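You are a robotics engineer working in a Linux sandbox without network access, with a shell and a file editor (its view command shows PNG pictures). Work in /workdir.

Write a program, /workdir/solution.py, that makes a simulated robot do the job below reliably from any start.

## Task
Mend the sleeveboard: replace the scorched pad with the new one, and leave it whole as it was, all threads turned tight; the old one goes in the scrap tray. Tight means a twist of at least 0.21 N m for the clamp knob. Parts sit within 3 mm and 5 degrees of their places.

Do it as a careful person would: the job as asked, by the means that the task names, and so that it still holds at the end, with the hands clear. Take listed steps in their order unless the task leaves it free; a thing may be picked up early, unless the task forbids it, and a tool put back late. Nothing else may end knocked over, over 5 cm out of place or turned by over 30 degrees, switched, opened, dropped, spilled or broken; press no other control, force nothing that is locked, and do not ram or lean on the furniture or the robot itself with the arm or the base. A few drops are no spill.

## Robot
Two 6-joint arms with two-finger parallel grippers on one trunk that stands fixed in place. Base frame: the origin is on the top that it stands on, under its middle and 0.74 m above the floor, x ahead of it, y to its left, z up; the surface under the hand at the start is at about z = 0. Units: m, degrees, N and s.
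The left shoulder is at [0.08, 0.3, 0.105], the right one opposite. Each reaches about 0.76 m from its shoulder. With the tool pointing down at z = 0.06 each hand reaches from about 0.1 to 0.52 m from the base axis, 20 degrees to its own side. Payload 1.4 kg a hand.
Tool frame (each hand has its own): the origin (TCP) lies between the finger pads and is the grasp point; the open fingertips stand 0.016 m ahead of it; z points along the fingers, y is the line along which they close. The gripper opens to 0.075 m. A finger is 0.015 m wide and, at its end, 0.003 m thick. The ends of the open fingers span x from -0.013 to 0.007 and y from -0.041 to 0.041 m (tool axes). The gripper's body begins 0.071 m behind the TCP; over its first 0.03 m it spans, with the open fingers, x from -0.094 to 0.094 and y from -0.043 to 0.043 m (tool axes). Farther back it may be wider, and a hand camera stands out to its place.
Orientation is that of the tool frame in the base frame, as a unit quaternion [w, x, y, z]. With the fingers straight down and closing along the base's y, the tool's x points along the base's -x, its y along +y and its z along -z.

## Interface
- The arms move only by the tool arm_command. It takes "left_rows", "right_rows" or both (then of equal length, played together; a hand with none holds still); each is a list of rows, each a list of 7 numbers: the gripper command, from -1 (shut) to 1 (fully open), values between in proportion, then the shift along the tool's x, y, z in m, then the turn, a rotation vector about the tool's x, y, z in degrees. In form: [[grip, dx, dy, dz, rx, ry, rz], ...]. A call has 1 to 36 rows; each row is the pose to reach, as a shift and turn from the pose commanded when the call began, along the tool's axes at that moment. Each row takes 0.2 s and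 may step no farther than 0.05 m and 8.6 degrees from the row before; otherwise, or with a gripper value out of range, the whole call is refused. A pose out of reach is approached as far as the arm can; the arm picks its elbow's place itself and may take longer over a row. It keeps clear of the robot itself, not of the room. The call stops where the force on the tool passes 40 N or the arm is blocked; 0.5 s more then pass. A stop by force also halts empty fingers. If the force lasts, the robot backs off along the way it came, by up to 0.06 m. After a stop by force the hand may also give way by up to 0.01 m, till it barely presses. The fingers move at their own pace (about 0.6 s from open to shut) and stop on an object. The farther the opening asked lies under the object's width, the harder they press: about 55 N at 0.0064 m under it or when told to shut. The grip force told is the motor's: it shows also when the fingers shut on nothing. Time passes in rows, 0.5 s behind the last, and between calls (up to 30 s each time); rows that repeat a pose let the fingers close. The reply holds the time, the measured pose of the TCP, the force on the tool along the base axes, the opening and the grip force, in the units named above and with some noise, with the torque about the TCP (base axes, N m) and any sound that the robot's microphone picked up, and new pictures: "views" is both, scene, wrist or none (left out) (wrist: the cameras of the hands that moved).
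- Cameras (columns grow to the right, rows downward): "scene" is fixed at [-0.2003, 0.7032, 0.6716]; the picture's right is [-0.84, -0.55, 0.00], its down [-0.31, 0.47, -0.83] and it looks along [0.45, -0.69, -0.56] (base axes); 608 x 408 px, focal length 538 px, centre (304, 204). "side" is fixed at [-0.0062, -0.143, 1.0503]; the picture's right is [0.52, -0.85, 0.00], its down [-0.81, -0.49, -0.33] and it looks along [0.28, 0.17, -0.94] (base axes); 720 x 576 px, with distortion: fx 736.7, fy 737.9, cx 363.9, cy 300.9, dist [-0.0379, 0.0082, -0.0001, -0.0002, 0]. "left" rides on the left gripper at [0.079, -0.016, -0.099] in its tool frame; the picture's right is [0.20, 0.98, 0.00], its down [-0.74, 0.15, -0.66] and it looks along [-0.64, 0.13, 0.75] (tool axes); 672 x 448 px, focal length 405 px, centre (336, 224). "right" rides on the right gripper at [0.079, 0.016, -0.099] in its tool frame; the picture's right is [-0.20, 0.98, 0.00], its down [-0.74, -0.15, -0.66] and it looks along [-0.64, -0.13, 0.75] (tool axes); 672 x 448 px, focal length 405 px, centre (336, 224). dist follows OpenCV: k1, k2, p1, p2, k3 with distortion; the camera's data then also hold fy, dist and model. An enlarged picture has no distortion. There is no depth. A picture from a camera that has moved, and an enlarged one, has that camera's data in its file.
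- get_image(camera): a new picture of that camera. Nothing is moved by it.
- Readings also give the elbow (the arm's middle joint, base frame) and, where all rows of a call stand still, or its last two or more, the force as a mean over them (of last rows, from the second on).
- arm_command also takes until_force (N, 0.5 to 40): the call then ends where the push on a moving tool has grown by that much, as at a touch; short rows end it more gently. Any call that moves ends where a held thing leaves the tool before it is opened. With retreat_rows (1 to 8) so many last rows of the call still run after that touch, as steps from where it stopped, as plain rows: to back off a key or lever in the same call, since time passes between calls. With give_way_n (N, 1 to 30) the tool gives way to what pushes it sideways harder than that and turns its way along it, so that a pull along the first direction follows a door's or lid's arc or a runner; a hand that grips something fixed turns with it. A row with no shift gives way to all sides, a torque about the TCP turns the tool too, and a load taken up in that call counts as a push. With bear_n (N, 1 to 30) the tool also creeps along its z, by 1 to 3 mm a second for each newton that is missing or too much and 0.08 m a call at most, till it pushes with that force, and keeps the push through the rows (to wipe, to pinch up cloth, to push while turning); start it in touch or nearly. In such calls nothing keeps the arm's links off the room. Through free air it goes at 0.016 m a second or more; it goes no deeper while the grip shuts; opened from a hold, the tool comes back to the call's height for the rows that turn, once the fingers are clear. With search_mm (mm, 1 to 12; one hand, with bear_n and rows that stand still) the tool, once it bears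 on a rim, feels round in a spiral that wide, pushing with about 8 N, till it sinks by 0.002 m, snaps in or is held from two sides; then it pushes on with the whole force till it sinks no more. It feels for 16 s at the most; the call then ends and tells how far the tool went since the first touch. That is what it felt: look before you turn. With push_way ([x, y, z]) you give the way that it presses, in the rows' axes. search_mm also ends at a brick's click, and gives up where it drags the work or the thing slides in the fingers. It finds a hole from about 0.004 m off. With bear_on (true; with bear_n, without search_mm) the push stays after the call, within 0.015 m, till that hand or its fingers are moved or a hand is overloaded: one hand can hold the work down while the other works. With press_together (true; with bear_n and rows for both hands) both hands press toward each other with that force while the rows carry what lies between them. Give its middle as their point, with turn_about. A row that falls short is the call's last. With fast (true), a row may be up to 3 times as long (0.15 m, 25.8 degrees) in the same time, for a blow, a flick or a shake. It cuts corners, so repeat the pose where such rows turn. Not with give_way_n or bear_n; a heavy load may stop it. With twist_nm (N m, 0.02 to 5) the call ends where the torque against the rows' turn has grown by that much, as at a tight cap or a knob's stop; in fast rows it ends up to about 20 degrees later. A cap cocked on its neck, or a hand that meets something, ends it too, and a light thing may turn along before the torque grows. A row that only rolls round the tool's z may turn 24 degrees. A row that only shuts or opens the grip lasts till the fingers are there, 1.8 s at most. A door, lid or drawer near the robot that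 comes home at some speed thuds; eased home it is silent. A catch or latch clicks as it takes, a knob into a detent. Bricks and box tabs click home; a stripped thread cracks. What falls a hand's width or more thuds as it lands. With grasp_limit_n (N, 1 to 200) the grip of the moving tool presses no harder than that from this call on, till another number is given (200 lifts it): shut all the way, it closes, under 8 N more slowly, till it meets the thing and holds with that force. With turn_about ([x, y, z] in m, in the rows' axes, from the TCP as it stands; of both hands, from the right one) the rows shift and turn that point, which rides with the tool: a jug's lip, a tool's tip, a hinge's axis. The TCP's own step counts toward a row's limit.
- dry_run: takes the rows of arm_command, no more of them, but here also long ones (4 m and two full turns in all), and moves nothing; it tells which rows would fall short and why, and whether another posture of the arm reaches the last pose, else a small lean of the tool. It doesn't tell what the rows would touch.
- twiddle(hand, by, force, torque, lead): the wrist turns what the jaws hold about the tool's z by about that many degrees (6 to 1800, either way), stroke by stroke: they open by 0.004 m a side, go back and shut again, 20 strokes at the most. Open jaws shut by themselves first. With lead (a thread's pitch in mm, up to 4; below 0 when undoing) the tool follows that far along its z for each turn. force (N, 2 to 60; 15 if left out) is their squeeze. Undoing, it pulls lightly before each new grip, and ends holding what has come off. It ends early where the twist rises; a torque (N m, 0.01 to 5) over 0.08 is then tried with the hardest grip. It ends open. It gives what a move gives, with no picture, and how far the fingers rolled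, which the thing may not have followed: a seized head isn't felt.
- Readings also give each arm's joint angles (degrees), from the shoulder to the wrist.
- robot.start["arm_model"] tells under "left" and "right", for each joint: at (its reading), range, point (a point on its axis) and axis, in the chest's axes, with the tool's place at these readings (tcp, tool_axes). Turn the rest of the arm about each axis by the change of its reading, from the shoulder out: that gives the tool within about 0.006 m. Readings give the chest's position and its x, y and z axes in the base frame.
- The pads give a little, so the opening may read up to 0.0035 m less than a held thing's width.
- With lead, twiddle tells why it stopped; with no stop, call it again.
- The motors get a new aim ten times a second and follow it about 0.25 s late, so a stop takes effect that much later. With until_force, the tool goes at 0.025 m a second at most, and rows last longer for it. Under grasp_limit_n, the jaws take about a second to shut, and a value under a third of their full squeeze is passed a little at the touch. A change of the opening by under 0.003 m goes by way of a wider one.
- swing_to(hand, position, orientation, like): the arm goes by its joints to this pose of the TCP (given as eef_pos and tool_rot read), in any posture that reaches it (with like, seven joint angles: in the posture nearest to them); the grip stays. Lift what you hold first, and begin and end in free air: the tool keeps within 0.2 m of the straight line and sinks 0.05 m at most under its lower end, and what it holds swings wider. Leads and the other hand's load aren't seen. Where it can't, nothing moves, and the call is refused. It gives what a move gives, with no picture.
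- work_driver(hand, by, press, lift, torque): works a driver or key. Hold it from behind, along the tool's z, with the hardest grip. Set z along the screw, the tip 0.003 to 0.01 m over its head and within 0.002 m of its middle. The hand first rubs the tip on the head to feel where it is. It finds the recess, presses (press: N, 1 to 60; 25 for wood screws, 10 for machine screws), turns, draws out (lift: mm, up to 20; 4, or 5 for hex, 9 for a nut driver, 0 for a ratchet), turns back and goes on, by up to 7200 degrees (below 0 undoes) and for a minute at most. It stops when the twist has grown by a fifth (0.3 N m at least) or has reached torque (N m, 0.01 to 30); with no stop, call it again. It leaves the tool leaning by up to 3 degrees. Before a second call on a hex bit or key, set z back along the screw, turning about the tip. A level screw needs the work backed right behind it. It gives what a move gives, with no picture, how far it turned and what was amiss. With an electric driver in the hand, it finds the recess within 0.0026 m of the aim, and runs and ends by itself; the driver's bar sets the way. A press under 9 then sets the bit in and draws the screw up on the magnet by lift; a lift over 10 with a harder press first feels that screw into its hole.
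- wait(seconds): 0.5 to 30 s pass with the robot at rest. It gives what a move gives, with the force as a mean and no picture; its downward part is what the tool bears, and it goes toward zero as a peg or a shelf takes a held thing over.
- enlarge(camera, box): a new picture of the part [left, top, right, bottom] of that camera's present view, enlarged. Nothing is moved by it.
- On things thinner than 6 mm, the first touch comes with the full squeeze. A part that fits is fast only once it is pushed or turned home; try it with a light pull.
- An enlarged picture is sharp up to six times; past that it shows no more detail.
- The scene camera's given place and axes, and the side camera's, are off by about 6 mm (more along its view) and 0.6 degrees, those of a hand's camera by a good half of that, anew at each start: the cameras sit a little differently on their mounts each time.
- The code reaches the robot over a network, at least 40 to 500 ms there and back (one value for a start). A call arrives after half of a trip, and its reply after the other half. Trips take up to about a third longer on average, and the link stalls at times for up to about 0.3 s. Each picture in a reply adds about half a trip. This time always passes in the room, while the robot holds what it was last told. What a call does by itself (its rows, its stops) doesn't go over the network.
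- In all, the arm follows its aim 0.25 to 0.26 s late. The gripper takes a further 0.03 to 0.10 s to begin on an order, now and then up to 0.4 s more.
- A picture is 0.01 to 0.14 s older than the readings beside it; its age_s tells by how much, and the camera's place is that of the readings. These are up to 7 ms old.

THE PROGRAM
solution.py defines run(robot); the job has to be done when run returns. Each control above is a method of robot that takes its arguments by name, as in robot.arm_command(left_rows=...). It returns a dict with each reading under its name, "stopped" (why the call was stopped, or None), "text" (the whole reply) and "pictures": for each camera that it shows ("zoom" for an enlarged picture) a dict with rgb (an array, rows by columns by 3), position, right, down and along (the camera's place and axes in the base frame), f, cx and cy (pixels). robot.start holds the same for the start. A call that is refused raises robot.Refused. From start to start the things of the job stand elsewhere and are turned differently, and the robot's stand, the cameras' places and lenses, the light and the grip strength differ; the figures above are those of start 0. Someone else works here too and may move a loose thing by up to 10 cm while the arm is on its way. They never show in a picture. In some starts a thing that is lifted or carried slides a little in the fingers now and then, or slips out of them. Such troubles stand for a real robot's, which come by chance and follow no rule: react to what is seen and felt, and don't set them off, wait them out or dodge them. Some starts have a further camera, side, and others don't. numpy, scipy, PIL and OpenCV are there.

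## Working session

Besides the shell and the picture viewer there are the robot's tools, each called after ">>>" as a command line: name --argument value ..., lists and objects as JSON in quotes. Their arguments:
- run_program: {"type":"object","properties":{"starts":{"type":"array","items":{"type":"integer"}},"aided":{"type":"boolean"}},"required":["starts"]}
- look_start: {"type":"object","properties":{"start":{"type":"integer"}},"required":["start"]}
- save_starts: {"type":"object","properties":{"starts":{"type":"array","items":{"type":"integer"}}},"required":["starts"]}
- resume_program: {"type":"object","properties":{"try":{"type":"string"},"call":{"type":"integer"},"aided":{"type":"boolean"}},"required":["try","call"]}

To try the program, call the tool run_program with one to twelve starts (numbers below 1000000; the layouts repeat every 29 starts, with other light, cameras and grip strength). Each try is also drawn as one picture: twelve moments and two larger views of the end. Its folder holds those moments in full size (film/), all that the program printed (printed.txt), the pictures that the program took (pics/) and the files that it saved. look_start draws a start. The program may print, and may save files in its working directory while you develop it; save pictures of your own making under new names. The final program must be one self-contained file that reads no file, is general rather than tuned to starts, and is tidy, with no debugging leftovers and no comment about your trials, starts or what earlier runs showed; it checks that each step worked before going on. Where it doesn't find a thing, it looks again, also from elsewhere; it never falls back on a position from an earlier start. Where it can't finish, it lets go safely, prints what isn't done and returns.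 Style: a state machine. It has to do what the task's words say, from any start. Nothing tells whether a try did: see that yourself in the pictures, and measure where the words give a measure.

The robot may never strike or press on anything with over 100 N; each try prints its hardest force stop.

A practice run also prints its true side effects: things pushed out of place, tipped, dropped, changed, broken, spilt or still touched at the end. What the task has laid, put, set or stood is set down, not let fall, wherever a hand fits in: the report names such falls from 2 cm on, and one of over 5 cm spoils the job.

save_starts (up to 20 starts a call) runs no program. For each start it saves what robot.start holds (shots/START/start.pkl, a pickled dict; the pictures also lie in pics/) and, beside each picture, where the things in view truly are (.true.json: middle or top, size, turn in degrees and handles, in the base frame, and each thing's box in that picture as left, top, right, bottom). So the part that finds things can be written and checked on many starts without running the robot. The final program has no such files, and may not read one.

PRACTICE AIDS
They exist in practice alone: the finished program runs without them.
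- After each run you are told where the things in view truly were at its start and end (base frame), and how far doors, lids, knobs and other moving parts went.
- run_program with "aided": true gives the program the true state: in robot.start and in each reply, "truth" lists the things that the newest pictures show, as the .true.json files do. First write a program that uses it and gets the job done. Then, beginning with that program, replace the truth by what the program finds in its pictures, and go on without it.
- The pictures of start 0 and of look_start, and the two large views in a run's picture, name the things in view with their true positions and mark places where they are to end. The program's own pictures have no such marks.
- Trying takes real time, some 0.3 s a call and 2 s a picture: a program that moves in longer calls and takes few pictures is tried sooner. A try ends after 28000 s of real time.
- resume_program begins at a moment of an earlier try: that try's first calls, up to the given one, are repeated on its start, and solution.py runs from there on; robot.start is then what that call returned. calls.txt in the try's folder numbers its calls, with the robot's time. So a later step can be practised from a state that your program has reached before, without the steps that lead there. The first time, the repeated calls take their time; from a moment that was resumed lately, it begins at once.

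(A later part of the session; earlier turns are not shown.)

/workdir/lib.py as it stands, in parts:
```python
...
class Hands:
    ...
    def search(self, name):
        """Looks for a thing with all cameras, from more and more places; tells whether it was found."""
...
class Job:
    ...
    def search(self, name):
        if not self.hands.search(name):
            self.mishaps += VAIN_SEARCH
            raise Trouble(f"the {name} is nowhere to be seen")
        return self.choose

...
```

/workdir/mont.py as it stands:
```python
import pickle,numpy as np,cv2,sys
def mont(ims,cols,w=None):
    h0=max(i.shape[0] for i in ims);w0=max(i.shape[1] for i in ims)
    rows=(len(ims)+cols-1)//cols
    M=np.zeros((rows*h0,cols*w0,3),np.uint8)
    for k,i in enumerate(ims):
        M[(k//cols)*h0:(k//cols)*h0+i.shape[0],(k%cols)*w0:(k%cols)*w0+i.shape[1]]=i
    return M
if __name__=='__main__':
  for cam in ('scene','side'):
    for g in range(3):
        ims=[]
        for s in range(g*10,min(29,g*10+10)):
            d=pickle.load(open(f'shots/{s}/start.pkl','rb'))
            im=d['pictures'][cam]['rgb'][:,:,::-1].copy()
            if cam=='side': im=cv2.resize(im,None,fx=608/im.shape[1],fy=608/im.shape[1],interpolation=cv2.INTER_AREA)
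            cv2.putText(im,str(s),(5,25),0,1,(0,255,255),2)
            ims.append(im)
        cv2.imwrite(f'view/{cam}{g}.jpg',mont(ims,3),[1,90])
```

>>> run_program --starts '[400,401,402,403,404,405,406,407,408,409,410,411]'

```text
start 400: the program ran to its end; ended at 1679 s after 758 calls; force stops 0; side effects: none; picture: runs/031_start400/film.png
truly, at the start (base frame, m): sleeveboard frame middle [0.151, 0.035, 0.06], turned -90.0 degrees; new pad middle [0.257, 0.477, 0.008], turned 80.0 degrees; clamp plate middle [0.151, -0.065, 0.107], turned -90.0 degrees; clamp knob middle [0.151, -0.035, 0.122], turned -90.0 degrees; clamp knob middle [0.151, -0.095, 0.122], turned -90.0 degrees; scorched pad middle [0.151, 0.032, 0.093], turned -90.0 degrees; scrap tray top [0.358, -0.085, 0.004], turned -89.0 degrees; insulating board middle [0.364, -0.384, 0.014], turned -90.0 degrees; heating element middle [0.442, -0.393, 0.045], turned -90.0 degrees; plate rest middle [0.323, -0.411, 0.006], turned -90.0 degrees; mica sheet middle [0.286, -0.393, 0.014], turned -90.0 degrees; pressure plate middle [0.208, -0.384, 0.021], turned -90.0 degrees; sleeveboard leaflet middle [0.589, 0.147, 0.133], turned -92.0 degrees; scrap tray middle [0.358, -0.085, 0.013], turned -89.0 degrees; ceramic sleeve middle [0.406, -0.56, 0.03], turned -90.0 degrees; brass thumb nut middle [0.35, -0.56, 0.017], turned -90.0 degrees
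truly, at the end (base frame, m): sleeveboard frame middle [0.152, 0.035, 0.06], turned -90.0 degrees; new pad middle [0.152, 0.033, 0.093], turned -90.0 degrees; clamp plate middle [0.152, -0.066, 0.107], turned -90.0 degrees; clamp knob middle [0.152, -0.035, 0.122], turned 90.0 degrees; clamp knob middle [0.152, -0.095, 0.122], turned 11.0 degrees; scorched pad middle [0.359, -0.087, 0.012], turned -90.0 degrees; scrap tray top [0.358, -0.085, 0.004], turned -89.0 degrees; pressure plate middle [0.208, -0.384, 0.021], turned -90.0 degrees; mica sheet middle [0.286, -0.393, 0.014], turned -90.0 degrees; plate rest middle [0.323, -0.411, 0.006], turned -90.0 degrees; insulating board middle [0.364, -0.384, 0.014], turned -90.0 degrees; brass thumb nut middle [0.35, -0.56, 0.017], turned -90.0 degrees; ceramic sleeve middle [0.406, -0.56, 0.03], turned -90.0 degrees; heating element middle [0.442, -0.393, 0.045], turned -90.0 degrees; ceramic sleeve middle [0.406, -0.605, 0.03], turned -90.0 degrees; soleplate middle [0.233, -0.655, 0.04], turned -90.0 degrees
The sleeveboard is mended.

start 401: the program ran to its end; ended at 1622 s after 769 calls; force stops 0; side effects: none; picture: runs/031_start401/film.png
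truly, at the start (base frame, m): sleeveboard frame middle [0.182, 0.047, 0.06], turned -115.0 degrees; new pad middle [0.347, 0.283, 0.008], turned -91.0 degrees; clamp plate middle [0.14, -0.043, 0.107], turned -115.0 degrees; clamp knob middle [0.153, -0.016, 0.122], turned -115.0 degrees; clamp knob middle [0.127, -0.071, 0.122], turned -115.0 degrees; scorched pad middle [0.181, 0.045, 0.093], turned -115.0 degrees; scrap tray top [0.391, -0.125, 0.004], turned -100.0 degrees; insulating board middle [0.364, -0.434, 0.014], turned -90.0 degrees; heating element middle [0.442, -0.443, 0.045], turned -90.0 degrees; scrap tray middle [0.391, -0.125, 0.013], turned -100.0 degrees; plate rest middle [0.323, -0.461, 0.006], turned -90.0 degrees; mica sheet middle [0.286, -0.443, 0.014], turned -90.0 degrees; pressure plate middle [0.208, -0.434, 0.021], turned -90.0 degrees; sleeveboard leaflet middle [0.601, 0.126, 0.133], turned -90.0 degrees; ceramic sleeve middle [0.406, -0.61, 0.03], turned -90.0 degrees; brass thumb nut middle [0.35, -0.61, 0.017], turned -90.0 degrees
truly, at the end (base frame, m): sleeveboard frame middle [0.183, 0.047, 0.06], turned -115.0 degrees; new pad middle [0.182, 0.045, 0.093], turned -115.0 degrees; clamp plate middle [0.141, -0.043, 0.107], turned -115.0 degrees; clamp knob middle [0.153, -0.016, 0.122], turned -72.0 degrees; clamp knob middle [0.128, -0.071, 0.122], turned 138.0 degrees; scorched pad middle [0.391, -0.125, 0.012], turned -100.0 degrees; scrap tray top [0.391, -0.125, 0.004], turned -100.0 degrees; pressure plate middle [0.208, -0.434, 0.021], turned -90.0 degrees; mica sheet middle [0.286, -0.443, 0.014], turned -90.0 degrees; plate rest middle [0.323, -0.461, 0.006], turned -90.0 degrees; insulating board middle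 [0.364, -0.434, 0.014], turned -90.0 degrees; heating element middle [0.442, -0.443, 0.045], turned -90.0 degrees; brass thumb nut middle [0.35, -0.61, 0.017], turned -90.0 degrees; ceramic sleeve middle [0.406, -0.61, 0.03], turned -90.0 degrees; ceramic sleeve middle [0.406, -0.655, 0.03], turned -90.0 degrees; soleplate middle [0.233, -0.705, 0.04], turned -90.0 degrees
The sleeveboard is mended.

start 402: the program ran to its end; ended at 1770 s after 759 calls; force stops 0; side effects: none; picture: runs/031_start402/film.png
truly, at the start (base frame, m): sleeveboard frame middle [0.219, -0.041, 0.06], turned -79.0 degrees; new pad middle [0.436, 0.235, 0.008], turned 79.0 degrees; clamp plate middle [0.239, -0.139, 0.107], turned -79.0 degrees; clamp knob middle [0.233, -0.109, 0.122], turned -79.0 degrees; clamp knob middle [0.245, -0.168, 0.122], turned -79.0 degrees; scorched pad middle [0.22, -0.043, 0.093], turned -79.0 degrees; scrap tray top [0.39, -0.271, 0.004], turned -85.0 degrees; scrap tray middle [0.39, -0.271, 0.013], turned -85.0 degrees; insulating board middle [0.414, -0.584, 0.014], turned -90.0 degrees; mica sheet middle [0.336, -0.593, 0.014], turned -90.0 degrees; plate rest middle [0.373, -0.611, 0.006], turned -90.0 degrees; heating element middle [0.492, -0.593, 0.045], turned -90.0 degrees; pressure plate middle [0.258, -0.584, 0.021], turned -90.0 degrees; sleeveboard leaflet middle [0.617, 0.013, 0.133], turned -89.0 degrees
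truly, at the end (base frame, m): sleeveboard frame middle [0.22, -0.041, 0.06], turned -79.0 degrees; new pad middle [0.221, -0.042, 0.093], turned -79.0 degrees; clamp plate middle [0.24, -0.139, 0.107], turned -79.0 degrees; clamp knob middle [0.233, -0.109, 0.122], turned -170.0 degrees; clamp knob middle [0.245, -0.168, 0.122], turned 12.0 degrees; scorched pad middle [0.388, -0.273, 0.012], turned -85.0 degrees; scrap tray top [0.39, -0.271, 0.004], turned -85.0 degrees; pressure plate middle [0.258, -0.584, 0.021], turned -90.0 degrees; mica sheet middle [0.336, -0.593, 0.014], turned -90.0 degrees; plate rest middle [0.373, -0.611, 0.006], turned -90.0 degrees; scrap tray middle [0.39, -0.271, 0.013], turned -85.0 degrees; insulating board middle [0.414, -0.584, 0.014], turned -90.0 degrees; heating element middle [0.492, -0.593, 0.045], turned -90.0 degrees; brass thumb nut middle [0.4, -0.76, 0.017], turned -90.0 degrees; ceramic sleeve middle [0.456, -0.76, 0.03], turned -90.0 degrees
The sleeveboard is mended.

start 403: the program ran to its end; ended at 1702 s after 788 calls; force stops 0; side effects: none; picture: runs/031_start403/film.png
truly, at the start (base frame, m): sleeveboard frame middle [0.242, -0.067, 0.06], turned -70.0 degrees; new pad middle [0.278, 0.215, 0.008], turned 13.0 degrees; clamp plate middle [0.276, -0.161, 0.107], turned -70.0 degrees; clamp knob middle [0.266, -0.133, 0.122], turned -70.0 degrees; clamp knob middle [0.287, -0.189, 0.122], turned -70.0 degrees; scorched pad middle [0.243, -0.07, 0.093], turned -70.0 degrees; scrap tray top [0.434, -0.105, 0.004], turned -93.0 degrees; insulating board middle [0.414, -0.484, 0.014], turned -90.0 degrees; scrap tray middle [0.434, -0.105, 0.013], turned -93.0 degrees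; mica sheet middle [0.336, -0.493, 0.014], turned -90.0 degrees; plate rest middle [0.373, -0.511, 0.006], turned -90.0 degrees; heating element middle [0.492, -0.493, 0.045], turned -90.0 degrees; pressure plate middle [0.258, -0.484, 0.021], turned -90.0 degrees; sleeveboard leaflet middle [0.632, 0.044, 0.133], turned -91.0 degrees; brass thumb nut middle [0.4, -0.66, 0.017], turned -90.0 degrees; ceramic sleeve middle [0.456, -0.66, 0.03], turned -90.0 degrees
truly, at the end (base frame, m): sleeveboard frame middle [0.243, -0.067, 0.06], turned -70.0 degrees; new pad middle [0.245, -0.069, 0.093], turned -70.0 degrees; clamp plate middle [0.278, -0.16, 0.107], turned -70.0 degrees; clamp knob middle [0.267, -0.133, 0.122], turned -10.0 degrees; clamp knob middle [0.288, -0.189, 0.122], turned -5.0 degrees; scorched pad middle [0.436, -0.107, 0.012], turned -93.0 degrees; scrap tray top [0.434, -0.105, 0.004], turned -93.0 degrees; pressure plate middle [0.258, -0.484, 0.021], turned -90.0 degrees; mica sheet middle [0.336, -0.493, 0.014], turned -90.0 degrees; plate rest middle [0.373, -0.511, 0.006], turned -90.0 degrees; insulating board middle [0.414, -0.484, 0.014], turned -90.0 degrees; heating element middle [0.492, -0.493, 0.045], turned -90.0 degrees; brass thumb nut middle [0.4, -0.66, 0.017], turned -90.0 degrees; ceramic sleeve middle [0.456, -0.66, 0.03], turned -90.0 degrees; ceramic sleeve middle [0.456, -0.705, 0.03], turned -90.0 degrees; soleplate middle [0.283, -0.755, 0.04], turned -90.0 degrees
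The sleeveboard is mended.

start 404: the program ran to its end; ended at 1846 s after 840 calls; force stops 0; side effects: none; picture: runs/031_start404/film.png
truly, at the start (base frame, m): sleeveboard frame middle [0.193, -0.073, 0.06], turned -101.0 degrees; new pad middle [0.479, 0.181, 0.008], turned 90.0 degrees; clamp plate middle [0.174, -0.171, 0.107], turned -101.0 degrees; clamp knob middle [0.18, -0.141, 0.122], turned -101.0 degrees; clamp knob middle [0.168, -0.2, 0.122], turned -101.0 degrees; scorched pad middle [0.193, -0.075, 0.093], turned -101.0 degrees; scrap tray top [0.351, -0.092, 0.004], turned -94.0 degrees; scrap tray middle [0.351, -0.092, 0.013], turned -94.0 degrees; sleeveboard leaflet middle [0.634, -0.124, 0.133], turned -88.0 degrees; insulating board middle [0.414, -0.584, 0.014], turned -90.0 degrees; mica sheet middle [0.336, -0.593, 0.014], turned -90.0 degrees; plate rest middle [0.373, -0.611, 0.006], turned -90.0 degrees; heating element middle [0.492, -0.593, 0.045], turned -90.0 degrees; pressure plate middle [0.258, -0.584, 0.021], turned -90.0 degrees
truly, at the end (base frame, m): sleeveboard frame middle [0.193, -0.073, 0.06], turned -101.0 degrees; new pad middle [0.193, -0.076, 0.093], turned -101.0 degrees; clamp plate middle [0.174, -0.172, 0.107], turned -101.0 degrees; clamp knob middle [0.18, -0.142, 0.122], turned 33.0 degrees; clamp knob middle [0.168, -0.201, 0.122], turned 144.0 degrees; scorched pad middle [0.35, -0.095, 0.012], turned -93.0 degrees; scrap tray top [0.351, -0.093, 0.004], turned -94.0 degrees; pressure plate middle [0.258, -0.584, 0.021], turned -90.0 degrees; mica sheet middle [0.336, -0.593, 0.014], turned -90.0 degrees; plate rest middle [0.373, -0.611, 0.006], turned -90.0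 degrees; insulating board middle [0.414, -0.584, 0.014], turned -90.0 degrees; heating element middle [0.492, -0.593, 0.045], turned -90.0 degrees; scrap tray middle [0.351, -0.093, 0.013], turned -94.0 degrees
The sleeveboard is mended.

start 405: the program ran to its end; ended at 1962 s after 959 calls; force stops 0; side effects: none; picture: runs/031_start405/film.png
truly, at the start (base frame, m): sleeveboard frame middle [0.199, 0.058, 0.06], turned -55.0 degrees; new pad middle [0.255, 0.45, 0.008], turned 72.0 degrees; clamp plate middle [0.256, -0.023, 0.107], turned -55.0 degrees; clamp knob middle [0.239, 0.001, 0.122], turned -55.0 degrees; clamp knob middle [0.274, -0.048, 0.122], turned -55.0 degrees; scorched pad middle [0.2, 0.056, 0.093], turned -55.0 degrees; scrap tray top [0.413, 0.062, 0.004], turned -92.0 degrees; insulating board middle [0.414, -0.284, 0.014], turned -90.0 degrees; plate rest middle [0.373, -0.311, 0.006], turned -90.0 degrees; mica sheet middle [0.336, -0.293, 0.014], turned -90.0 degrees; heating element middle [0.492, -0.293, 0.045], turned -90.0 degrees; pressure plate middle [0.258, -0.284, 0.021], turned -90.0 degrees; brass thumb nut middle [0.4, -0.46, 0.017], turned -90.0 degrees; ceramic sleeve middle [0.456, -0.46, 0.03], turned -90.0 degrees; sleeveboard leaflet middle [0.6, 0.276, 0.133], turned -90.0 degrees; ceramic sleeve middle [0.456, -0.505, 0.03], turned -90.0 degrees
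truly, at the end (base frame, m): sleeveboard frame middle [0.198, 0.058, 0.06], turned -55.0 degrees; new pad middle [0.198, 0.055, 0.093], turned -54.0 degrees; clamp plate middle [0.256, -0.025, 0.107], turned -55.0 degrees; clamp knob middle [0.239, 0.001, 0.122], turned 168.0 degrees; clamp knob middle [0.273, -0.048, 0.122], turned -179.0 degrees; scorched pad middle [0.413, 0.061, 0.012], turned 88.0 degrees; scrap tray top [0.413, 0.062, 0.004], turned -92.0 degrees; soleplate middle [0.283, -0.555, 0.04], turned -90.0 degrees; pressure plate middle [0.258, -0.284, 0.021], turned -90.0 degrees; brass thumb nut middle [0.4, -0.46, 0.017], turned -90.0 degrees; mica sheet middle [0.336, -0.293, 0.014], turned -90.0 degrees; plate rest middle [0.373, -0.311, 0.006], turned -90.0 degrees; ceramic sleeve middle [0.456, -0.46, 0.03], turned -90.0 degrees; ceramic sleeve middle [0.456, -0.505, 0.03], turned -90.0 degrees; insulating board middle [0.414, -0.284, 0.014], turned -90.0 degrees; parts board middle [0.428, -0.56, 0.012], turned -90.0 degrees
Trouble: the old pad has left the fingers.
The sleeveboard is mended.

start 406: the program ran to its end; ended at 1588 s after 773 calls; force stops 0; side effects: none; picture: runs/031_start406/film.png
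truly, at the start (base frame, m): sleeveboard frame middle [0.202, 0.006, 0.06], turned -69.0 degrees; new pad middle [0.355, 0.261, 0.008], turned -92.0 degrees; clamp plate middle [0.238, -0.087, 0.107], turned -69.0 degrees; clamp knob middle [0.227, -0.059, 0.122], turned -69.0 degrees; clamp knob middle [0.249, -0.115, 0.122], turned -69.0 degrees; scorched pad middle [0.203, 0.004, 0.093], turned -69.0 degrees; scrap tray top [0.384, -0.108, 0.004], turned -91.0 degrees; insulating board middle [0.364, -0.434, 0.014], turned -90.0 degrees; heating element middle [0.442, -0.443, 0.045], turned -90.0 degrees; plate rest middle [0.323, -0.461, 0.006], turned -90.0 degrees; mica sheet middle [0.286, -0.443, 0.014], turned -90.0 degrees; scrap tray middle [0.384, -0.108, 0.013], turned -91.0 degrees; pressure plate middle [0.208, -0.434, 0.021], turned -90.0 degrees; sleeveboard leaflet middle [0.569, 0.086, 0.133], turned -89.0 degrees
truly, at the end (base frame, m): sleeveboard frame middle [0.203, 0.007, 0.06], turned -69.0 degrees; new pad middle [0.205, 0.006, 0.093], turned -69.0 degrees; clamp plate middle [0.239, -0.086, 0.107], turned -69.0 degrees; clamp knob middle [0.228, -0.058, 0.122], turned -21.0 degrees; clamp knob middle [0.25, -0.114, 0.122], turned 28.0 degrees; scorched pad middle [0.383, -0.108, 0.012], turned -91.0 degrees; scrap tray top [0.384, -0.108, 0.004], turned -91.0 degrees; pressure plate middle [0.208, -0.434, 0.021], turned -90.0 degrees; mica sheet middle [0.286, -0.443, 0.014], turned -90.0 degrees; plate rest middle [0.323, -0.461, 0.006], turned -90.0 degrees; insulating board middle [0.364, -0.434, 0.014], turned -90.0 degrees; heating element middle [0.442, -0.443, 0.045], turned -90.0 degrees; brass thumb nut middle [0.35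, -0.61, 0.017], turned -90.0 degrees; ceramic sleeve middle [0.406, -0.61, 0.03], turned -90.0 degrees; ceramic sleeve middle [0.406, -0.655, 0.03], turned -90.0 degrees; soleplate middle [0.233, -0.705, 0.04], turned -90.0 degrees
The sleeveboard is mended.

start 407: the program ran to its end; ended at 1589 s after 758 calls; force stops 0; side effects: none; picture: runs/031_start407/film.png
truly, at the start (base frame, m): sleeveboard frame middle [0.232, -0.084, 0.06], turned -98.0 degrees; new pad middle [0.431, 0.243, 0.008], turned -97.0 degrees; clamp plate middle [0.218, -0.183, 0.107], turned -98.0 degrees; clamp knob middle [0.222, -0.153, 0.122], turned -98.0 degrees; clamp knob middle [0.214, -0.213, 0.122], turned -98.0 degrees; scorched pad middle [0.231, -0.086, 0.093], turned -98.0 degrees; scrap tray top [0.392, -0.13, 0.004], turned -83.0 degrees; scrap tray middle [0.392, -0.13, 0.013], turned -83.0 degrees; insulating board middle [0.414, -0.484, 0.014], turned -90.0 degrees; mica sheet middle [0.336, -0.493, 0.014], turned -90.0 degrees; plate rest middle [0.373, -0.511, 0.006], turned -90.0 degrees; heating element middle [0.492, -0.493, 0.045], turned -90.0 degrees; pressure plate middle [0.258, -0.484, 0.021], turned -90.0 degrees; sleeveboard leaflet middle [0.603, 0.032, 0.133], turned -89.0 degrees; ceramic sleeve middle [0.456, -0.66, 0.03], turned -90.0 degrees
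truly, at the end (base frame, m): sleeveboard frame middle [0.232, -0.084, 0.06], turned -98.0 degrees; new pad middle [0.232, -0.088, 0.093], turned -98.0 degrees; clamp plate middle [0.218, -0.184, 0.107], turned -98.0 degrees; clamp knob middle [0.222, -0.154, 0.122], turned 24.0 degrees; clamp knob middle [0.214, -0.213, 0.122], turned 26.0 degrees; scorched pad middle [0.391, -0.131, 0.012], turned -83.0 degrees; scrap tray top [0.392, -0.13, 0.004], turned -83.0 degrees; pressure plate middle [0.258, -0.484, 0.021], turned -90.0 degrees; mica sheet middle [0.336, -0.493, 0.014], turned -90.0 degrees; plate rest middle [0.373, -0.511, 0.006], turned -90.0 degrees; insulating board middle [0.414, -0.484, 0.014], turned -90.0 degrees; heating element middle [0.492, -0.493, 0.045], turned -90.0 degrees; brass thumb nut middle [0.4, -0.66, 0.017], turned -90.0 degrees; ceramic sleeve middle [0.456, -0.66, 0.03], turned -90.0 degrees; ceramic sleeve middle [0.456, -0.705, 0.03], turned -90.0 degrees; scrap tray middle [0.392, -0.13, 0.013], turned -83.0 degrees
The sleeveboard is mended.

start 408: the program ran to its end; ended at 1576 s after 728 calls; force stops 0; side effects: none; picture: runs/031_start408/film.png
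truly, at the start (base frame, m): sleeveboard frame middle [0.17, 0.008, 0.06], turned -115.0 degrees; new pad middle [0.316, 0.298, 0.008], turned 17.0 degrees; clamp plate middle [0.128, -0.082, 0.107], turned -115.0 degrees; clamp knob middle [0.14, -0.055, 0.122], turned -115.0 degrees; clamp knob middle [0.115, -0.11, 0.122], turned -115.0 degrees; scorched pad middle [0.169, 0.006, 0.093], turned -115.0 degrees; scrap tray top [0.403, 0.009, 0.004], turned -78.0 degrees; insulating board middle [0.414, -0.434, 0.014], turned -90.0 degrees; mica sheet middle [0.336, -0.443, 0.014], turned -90.0 degrees; plate rest middle [0.373, -0.461, 0.006], turned -90.0 degrees; heating element middle [0.492, -0.443, 0.045], turned -90.0 degrees; pressure plate middle [0.258, -0.434, 0.021], turned -90.0 degrees; sleeveboard leaflet middle [0.633, 0.129, 0.133], turned -89.0 degrees; scrap tray middle [0.403, 0.009, 0.013], turned -78.0 degrees; brass thumb nut middle [0.4, -0.61, 0.017], turned -90.0 degrees; ceramic sleeve middle [0.456, -0.61, 0.03], turned -90.0 degrees
truly, at the end (base frame, m): sleeveboard frame middle [0.17, 0.008, 0.06], turned -115.0 degrees; new pad middle [0.168, 0.007, 0.093], turned -115.0 degrees; clamp plate middle [0.127, -0.081, 0.107], turned -115.0 degrees; clamp knob middle [0.14, -0.055, 0.122], turned -51.0 degrees; clamp knob middle [0.115, -0.11, 0.122], turned -27.0 degrees; scorched pad middle [0.404, 0.01, 0.012], turned -78.0 degrees; scrap tray top [0.403, 0.009, 0.004], turned -78.0 degrees; pressure plate middle [0.258, -0.434, 0.021], turned -90.0 degrees; mica sheet middle [0.336, -0.443, 0.014], turned -90.0 degrees; plate rest middle [0.373, -0.461, 0.006], turned -90.0 degrees; insulating board middle [0.414, -0.434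, 0.014], turned -90.0 degrees; brass thumb nut middle [0.4, -0.61, 0.017], turned -90.0 degrees; heating element middle [0.492, -0.443, 0.045], turned -90.0 degrees; ceramic sleeve middle [0.456, -0.61, 0.03], turned -90.0 degrees; soleplate middle [0.283, -0.705, 0.04], turned -90.0 degrees; ceramic sleeve middle [0.456, -0.655, 0.03], turned -90.0 degrees
The sleeveboard is mended.

start 409: the program ran to its end; ended at 1724 s after 758 calls; force stops 0; side effects: none; picture: runs/031_start409/film.png
truly, at the start (base frame, m): sleeveboard frame middle [0.191, 0.062, 0.06], turned -118.0 degrees; new pad middle [0.384, 0.24, 0.008], turned -96.0 degrees; clamp plate middle [0.143, -0.026, 0.107], turned -118.0 degrees; clamp knob middle [0.158, 0.0, 0.122], turned -118.0 degrees; clamp knob middle [0.129, -0.052, 0.122], turned -118.0 degrees; scorched pad middle [0.189, 0.06, 0.093], turned -118.0 degrees; scrap tray top [0.411, -0.157, 0.004], turned -81.0 degrees; scrap tray middle [0.411, -0.157, 0.013], turned -81.0 degrees; insulating board middle [0.414, -0.484, 0.014], turned -90.0 degrees; mica sheet middle [0.336, -0.493, 0.014], turned -90.0 degrees; plate rest middle [0.373, -0.511, 0.006], turned -90.0 degrees; heating element middle [0.492, -0.493, 0.045], turned -90.0 degrees; pressure plate middle [0.258, -0.484, 0.021], turned -90.0 degrees; sleeveboard leaflet middle [0.63, 0.099, 0.133], turned -89.0 degrees; brass thumb nut middle [0.4, -0.66, 0.017], turned -90.0 degrees; ceramic sleeve middle [0.456, -0.66, 0.03], turned -90.0 degrees
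truly, at the end (base frame, m): sleeveboard frame middle [0.191, 0.062, 0.06], turned -118.0 degrees; new pad middle [0.19, 0.059, 0.093], turned -118.0 degrees; clamp plate middle [0.143, -0.027, 0.107], turned -119.0 degrees; clamp knob middle [0.158, 0.0, 0.122], turned -116.0 degrees; clamp knob middle [0.129, -0.053, 0.122], turned -69.0 degrees; scorched pad middle [0.411, -0.158, 0.012], turned -81.0 degrees; scrap tray top [0.412, -0.157, 0.004], turned -81.0 degrees; pressure plate middle [0.258, -0.484, 0.021], turned -90.0 degrees; mica sheet middle [0.336, -0.493, 0.014], turned -90.0 degrees; plate rest middle [0.373, -0.511, 0.006], turned -90.0 degrees; insulating board middle [0.414, -0.484, 0.014], turned -90.0 degrees; heating element middle [0.492, -0.493, 0.045], turned -90.0 degrees; brass thumb nut middle [0.4, -0.66, 0.017], turned -90.0 degrees; ceramic sleeve middle [0.456, -0.66, 0.03], turned -90.0 degrees; scrap tray middle [0.412, -0.157, 0.013], turned -81.0 degrees; ceramic sleeve middle [0.456, -0.705, 0.03], turned -90.0 degrees
The sleeveboard is mended.

start 410: the program ran to its end; ended at 1833 s after 767 calls; force stops 0; side effects: none; picture: runs/031_start410/film.png
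truly, at the start (base frame, m): sleeveboard frame middle [0.213, -0.074, 0.06], turned -65.0 degrees; new pad middle [0.438, 0.291, 0.008], turned -80.0 degrees; clamp plate middle [0.254, -0.165, 0.107], turned -65.0 degrees; clamp knob middle [0.242, -0.138, 0.122], turned -65.0 degrees; clamp knob middle [0.267, -0.193, 0.122], turned -65.0 degrees; scorched pad middle [0.214, -0.077, 0.093], turned -65.0 degrees; scrap tray top [0.42, -0.203, 0.004], turned -82.0 degrees; scrap tray middle [0.42, -0.203, 0.013], turned -82.0 degrees; insulating board middle [0.414, -0.484, 0.014], turned -90.0 degrees; mica sheet middle [0.336, -0.493, 0.014], turned -90.0 degrees; plate rest middle [0.373, -0.511, 0.006], turned -90.0 degrees; heating element middle [0.492, -0.493, 0.045], turned -90.0 degrees; pressure plate middle [0.258, -0.484, 0.021], turned -90.0 degrees; sleeveboard leaflet middle [0.616, 0.083, 0.133], turned -89.0 degrees; brass thumb nut middle [0.4, -0.66, 0.017], turned -90.0 degrees; ceramic sleeve middle [0.456, -0.66, 0.03], turned -90.0 degrees
truly, at the end (base frame, m): sleeveboard frame middle [0.213, -0.075, 0.06], turned -65.0 degrees; new pad middle [0.214, -0.078, 0.093], turned -65.0 degrees; clamp plate middle [0.254, -0.167, 0.107], turned -65.0 degrees; clamp knob middle [0.242, -0.138, 0.122], turned -4.0 degrees; clamp knob middle [0.267, -0.193, 0.122], turned -85.0 degrees; scorched pad middle [0.421, -0.204, 0.012], turned -82.0 degrees; scrap tray top [0.42, -0.203, 0.004], turned -82.0 degrees; pressure plate middle [0.258, -0.484, 0.021], turned -90.0 degrees; mica sheet middle [0.336, -0.493, 0.014], turned -90.0 degrees; plate rest middle [0.373, -0.511, 0.006], turned -90.0 degrees; insulating board middle [0.414, -0.484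, 0.014], turned -90.0 degrees; heating element middle [0.492, -0.493, 0.045], turned -90.0 degrees; brass thumb nut middle [0.4, -0.66, 0.017], turned -90.0 degrees; scrap tray middle [0.42, -0.203, 0.013], turned -82.0 degrees; ceramic sleeve middle [0.456, -0.66, 0.03], turned -90.0 degrees; ceramic sleeve middle [0.456, -0.705, 0.03], turned -90.0 degrees
The sleeveboard is mended.

start 411: the program ran to its end; ended at 1646 s after 745 calls; force stops 0; side effects: none; picture: runs/031_start411/film.png
truly, at the start (base frame, m): sleeveboard frame middle [0.204, -0.076, 0.06], turned -94.0 degrees; new pad middle [0.365, 0.352, 0.008], turned 8.0 degrees; clamp plate middle [0.197, -0.176, 0.107], turned -94.0 degrees; clamp knob middle [0.199, -0.146, 0.122], turned -94.0 degrees; clamp knob middle [0.194, -0.206, 0.122], turned -94.0 degrees; scorched pad middle [0.204, -0.079, 0.093], turned -94.0 degrees; scrap tray top [0.439, -0.121, 0.004], turned -80.0 degrees; scrap tray middle [0.439, -0.121, 0.013], turned -80.0 degrees; insulating board middle [0.414, -0.484, 0.014], turned -90.0 degrees; mica sheet middle [0.336, -0.493, 0.014], turned -90.0 degrees; plate rest middle [0.373, -0.511, 0.006], turned -90.0 degrees; heating element middle [0.492, -0.493, 0.045], turned -90.0 degrees; pressure plate middle [0.258, -0.484, 0.021], turned -90.0 degrees; sleeveboard leaflet middle [0.643, 0.065, 0.133], turned -91.0 degrees; brass thumb nut middle [0.4, -0.66, 0.017], turned -90.0 degrees; ceramic sleeve middle [0.456, -0.66, 0.03], turned -90.0 degrees
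truly, at the end (base frame, m): sleeveboard frame middle [0.205, -0.076, 0.06], turned -95.0 degrees; new pad middle [0.206, -0.079, 0.093], turned -95.0 degrees; clamp plate middle [0.197, -0.176, 0.107], turned -95.0 degrees; clamp knob middle [0.199, -0.146, 0.122], turned 1.0 degrees; clamp knob middle [0.195, -0.206, 0.122], turned -70.0 degrees; scorched pad middle [0.441, -0.122, 0.012], turned -80.0 degrees; scrap tray top [0.439, -0.121, 0.004], turned -80.0 degrees; pressure plate middle [0.258, -0.484, 0.021], turned -90.0 degrees; mica sheet middle [0.336, -0.493, 0.014], turned -90.0 degrees; plate rest middle [0.373, -0.511, 0.006], turned -90.0 degrees; insulating board middle [0.414, -0.484, 0.014], turned -90.0 degrees; heating element middle [0.492, -0.493, 0.045], turned -90.0 degrees; brass thumb nut middle [0.4, -0.66, 0.017], turned -90.0 degrees; ceramic sleeve middle [0.456, -0.66, 0.03], turned -90.0 degrees; ceramic sleeve middle [0.456, -0.705, 0.03], turned -90.0 degrees; soleplate middle [0.283, -0.755, 0.04], turned -90.0 degrees
The sleeveboard is mended.
```

```bash
cd /workdir; python3 - <<'E'
import numpy as np
# frame xy yaw | pad xy yaw | plate xy yaw | old pad xy | tray xy yaw  (true end places from the report)
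R={400:(152,35,-90,152,33,-90,152,-66,-90,359,-87,358,-85),401:(183,47,-115,182,45,-115,141,-43,-115,391,-125,391,-125),402:(220,-41,-79,221,-42,-79,240,-139,-79,388,-273,390,-271),
403:(243,-67,-70,245,-69,-70,278,-160,-70,436,-107,434,-105),404:(193,-73,-101,193,-76,-101,174,-172,-101,350,-95,351,-93),405:(198,58,-55,198,55,-54,256,-25,-55,413,61,413,62),
406:(203,7,-69,205,6,-69,239,-86,-69,383,-108,384,-108),407:(232,-84,-98,232,-88,-98,218,-184,-98,391,-131,392,-130),408:(170,8,-115,168,7,-115,127,-81,-115,404,10,403,9),
409:(191,62,-118,190,59,-118,143,-27,-119,411,-158,412,-157),410:(213,-75,-65,214,-78,-65,254,-167,-65,421,-204,420,-203),411:(205,-76,-95,206,-79,-95,197,-176,-95,441,-122,439,-121)}
for s,r in R.items():
    f=np.array(r[:2]);u=np.array([np.cos(np.radians(r[2])),np.sin(np.radians(r[2]))])
    print(s,'pad %.1f mm %d deg'%(np.linalg.norm(f+2.5*u-r[3:5]),r[5]-r[2]),'plate %.1f mm %d deg'%(np.linalg.norm(f+100*u-r[6:8]),r[8]-r[2]),'old pad off tray middle %.0f mm'%np.linalg.norm(np.subtract(r[9:11],r[11:13])))
E
python3 -c "
import cv2,glob,numpy as np
ims=[]
for s in range(400,412):
    im=cv2.imread('runs/031_start%d/film.png'%s);ims.append(im)
print(ims[0].shape); print(sorted(glob.glob('runs/031_start405/film/*')))"
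```

```text
400 pad 0.5 mm 0 deg plate 1.0 mm 0 deg old pad off tray middle 2 mm
401 pad 0.3 mm 0 deg plate 0.7 mm 0 deg old pad off tray middle 0 mm
402 pad 1.5 mm 0 deg plate 0.9 mm 0 deg old pad off tray middle 3 mm
403 pad 1.2 mm 0 deg plate 1.3 mm 0 deg old pad off tray middle 3 mm
404 pad 0.7 mm 0 deg plate 0.8 mm 0 deg old pad off tray middle 2 mm
405 pad 1.7 mm 1 deg plate 1.3 mm 0 deg old pad off tray middle 1 mm
406 pad 1.7 mm 0 deg plate 0.4 mm 0 deg old pad off tray middle 1 mm
407 pad 1.6 mm 0 deg plate 1.0 mm 0 deg old pad off tray middle 1 mm
408 pad 1.6 mm 0 deg plate 1.8 mm 0 deg old pad off tray middle 1 mm
409 pad 0.8 mm 0 deg plate 1.3 mm -1 deg old pad off tray middle 1 mm
410 pad 0.7 mm 0 deg plate 1.9 mm 0 deg old pad off tray middle 1 mm
411 pad 1.3 mm 0 deg plate 0.8 mm 0 deg old pad off tray middle 2 mm
(1000, 1280, 3)
['runs/031_start405/film/00_0s.png', 'runs/031_start405/film/01_89s.png', 'runs/031_start405/film/02_167s.png', 'runs/031_start405/film/03_201s.png', 'runs/031_start405/film/04_328s.png', 'runs/031_start405/film/05_518s.png', 'runs/031_start405/film/06_795s.png', 'runs/031_start405/film/07_987s.png', 'runs/031_start405/film/08_1193s.png', 'runs/031_start405/film/09_1398s.png', 'runs/031_start405/film/10_1724s.png', 'runs/031_start405/film/11_1962s.png']
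```

View /workdir/runs/031_start405/film.png

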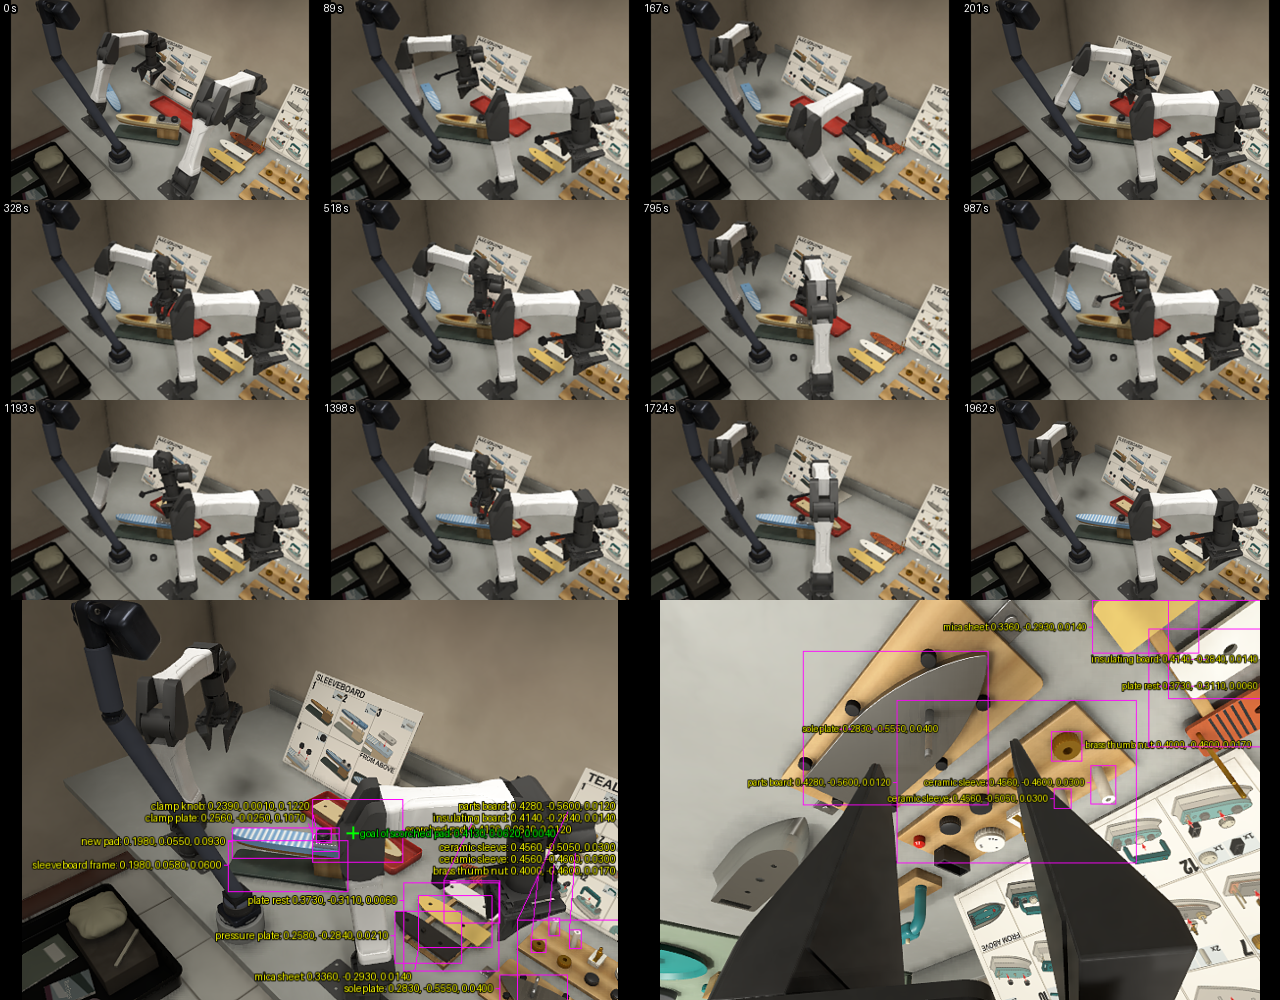

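```bash
cd /workdir; cat > fin.py <<'E'
import sys,glob,cv2,os,re
from mont import mont
ims=[]
for run in sorted(glob.glob('runs/%s_*'%sys.argv[1])):
    n=sorted((p for p in glob.glob(run+'/pics/*.png') if re.search('left|right',os.path.basename(p))),key=lambda p:int(os.path.basename(p).split('_')[0]))[-3]
    im=cv2.resize(cv2.imread(n),None,fx=.62,fy=.62,interpolation=cv2.INTER_AREA);cv2.putText(im,run[-3:],(4,16),0,.6,(0,255,255),2);ims.append(im)
cv2.imwrite('view/a.jpg',mont(ims,4),[1,90])
E
python3 fin.py 031
```

```text
(no output)
```

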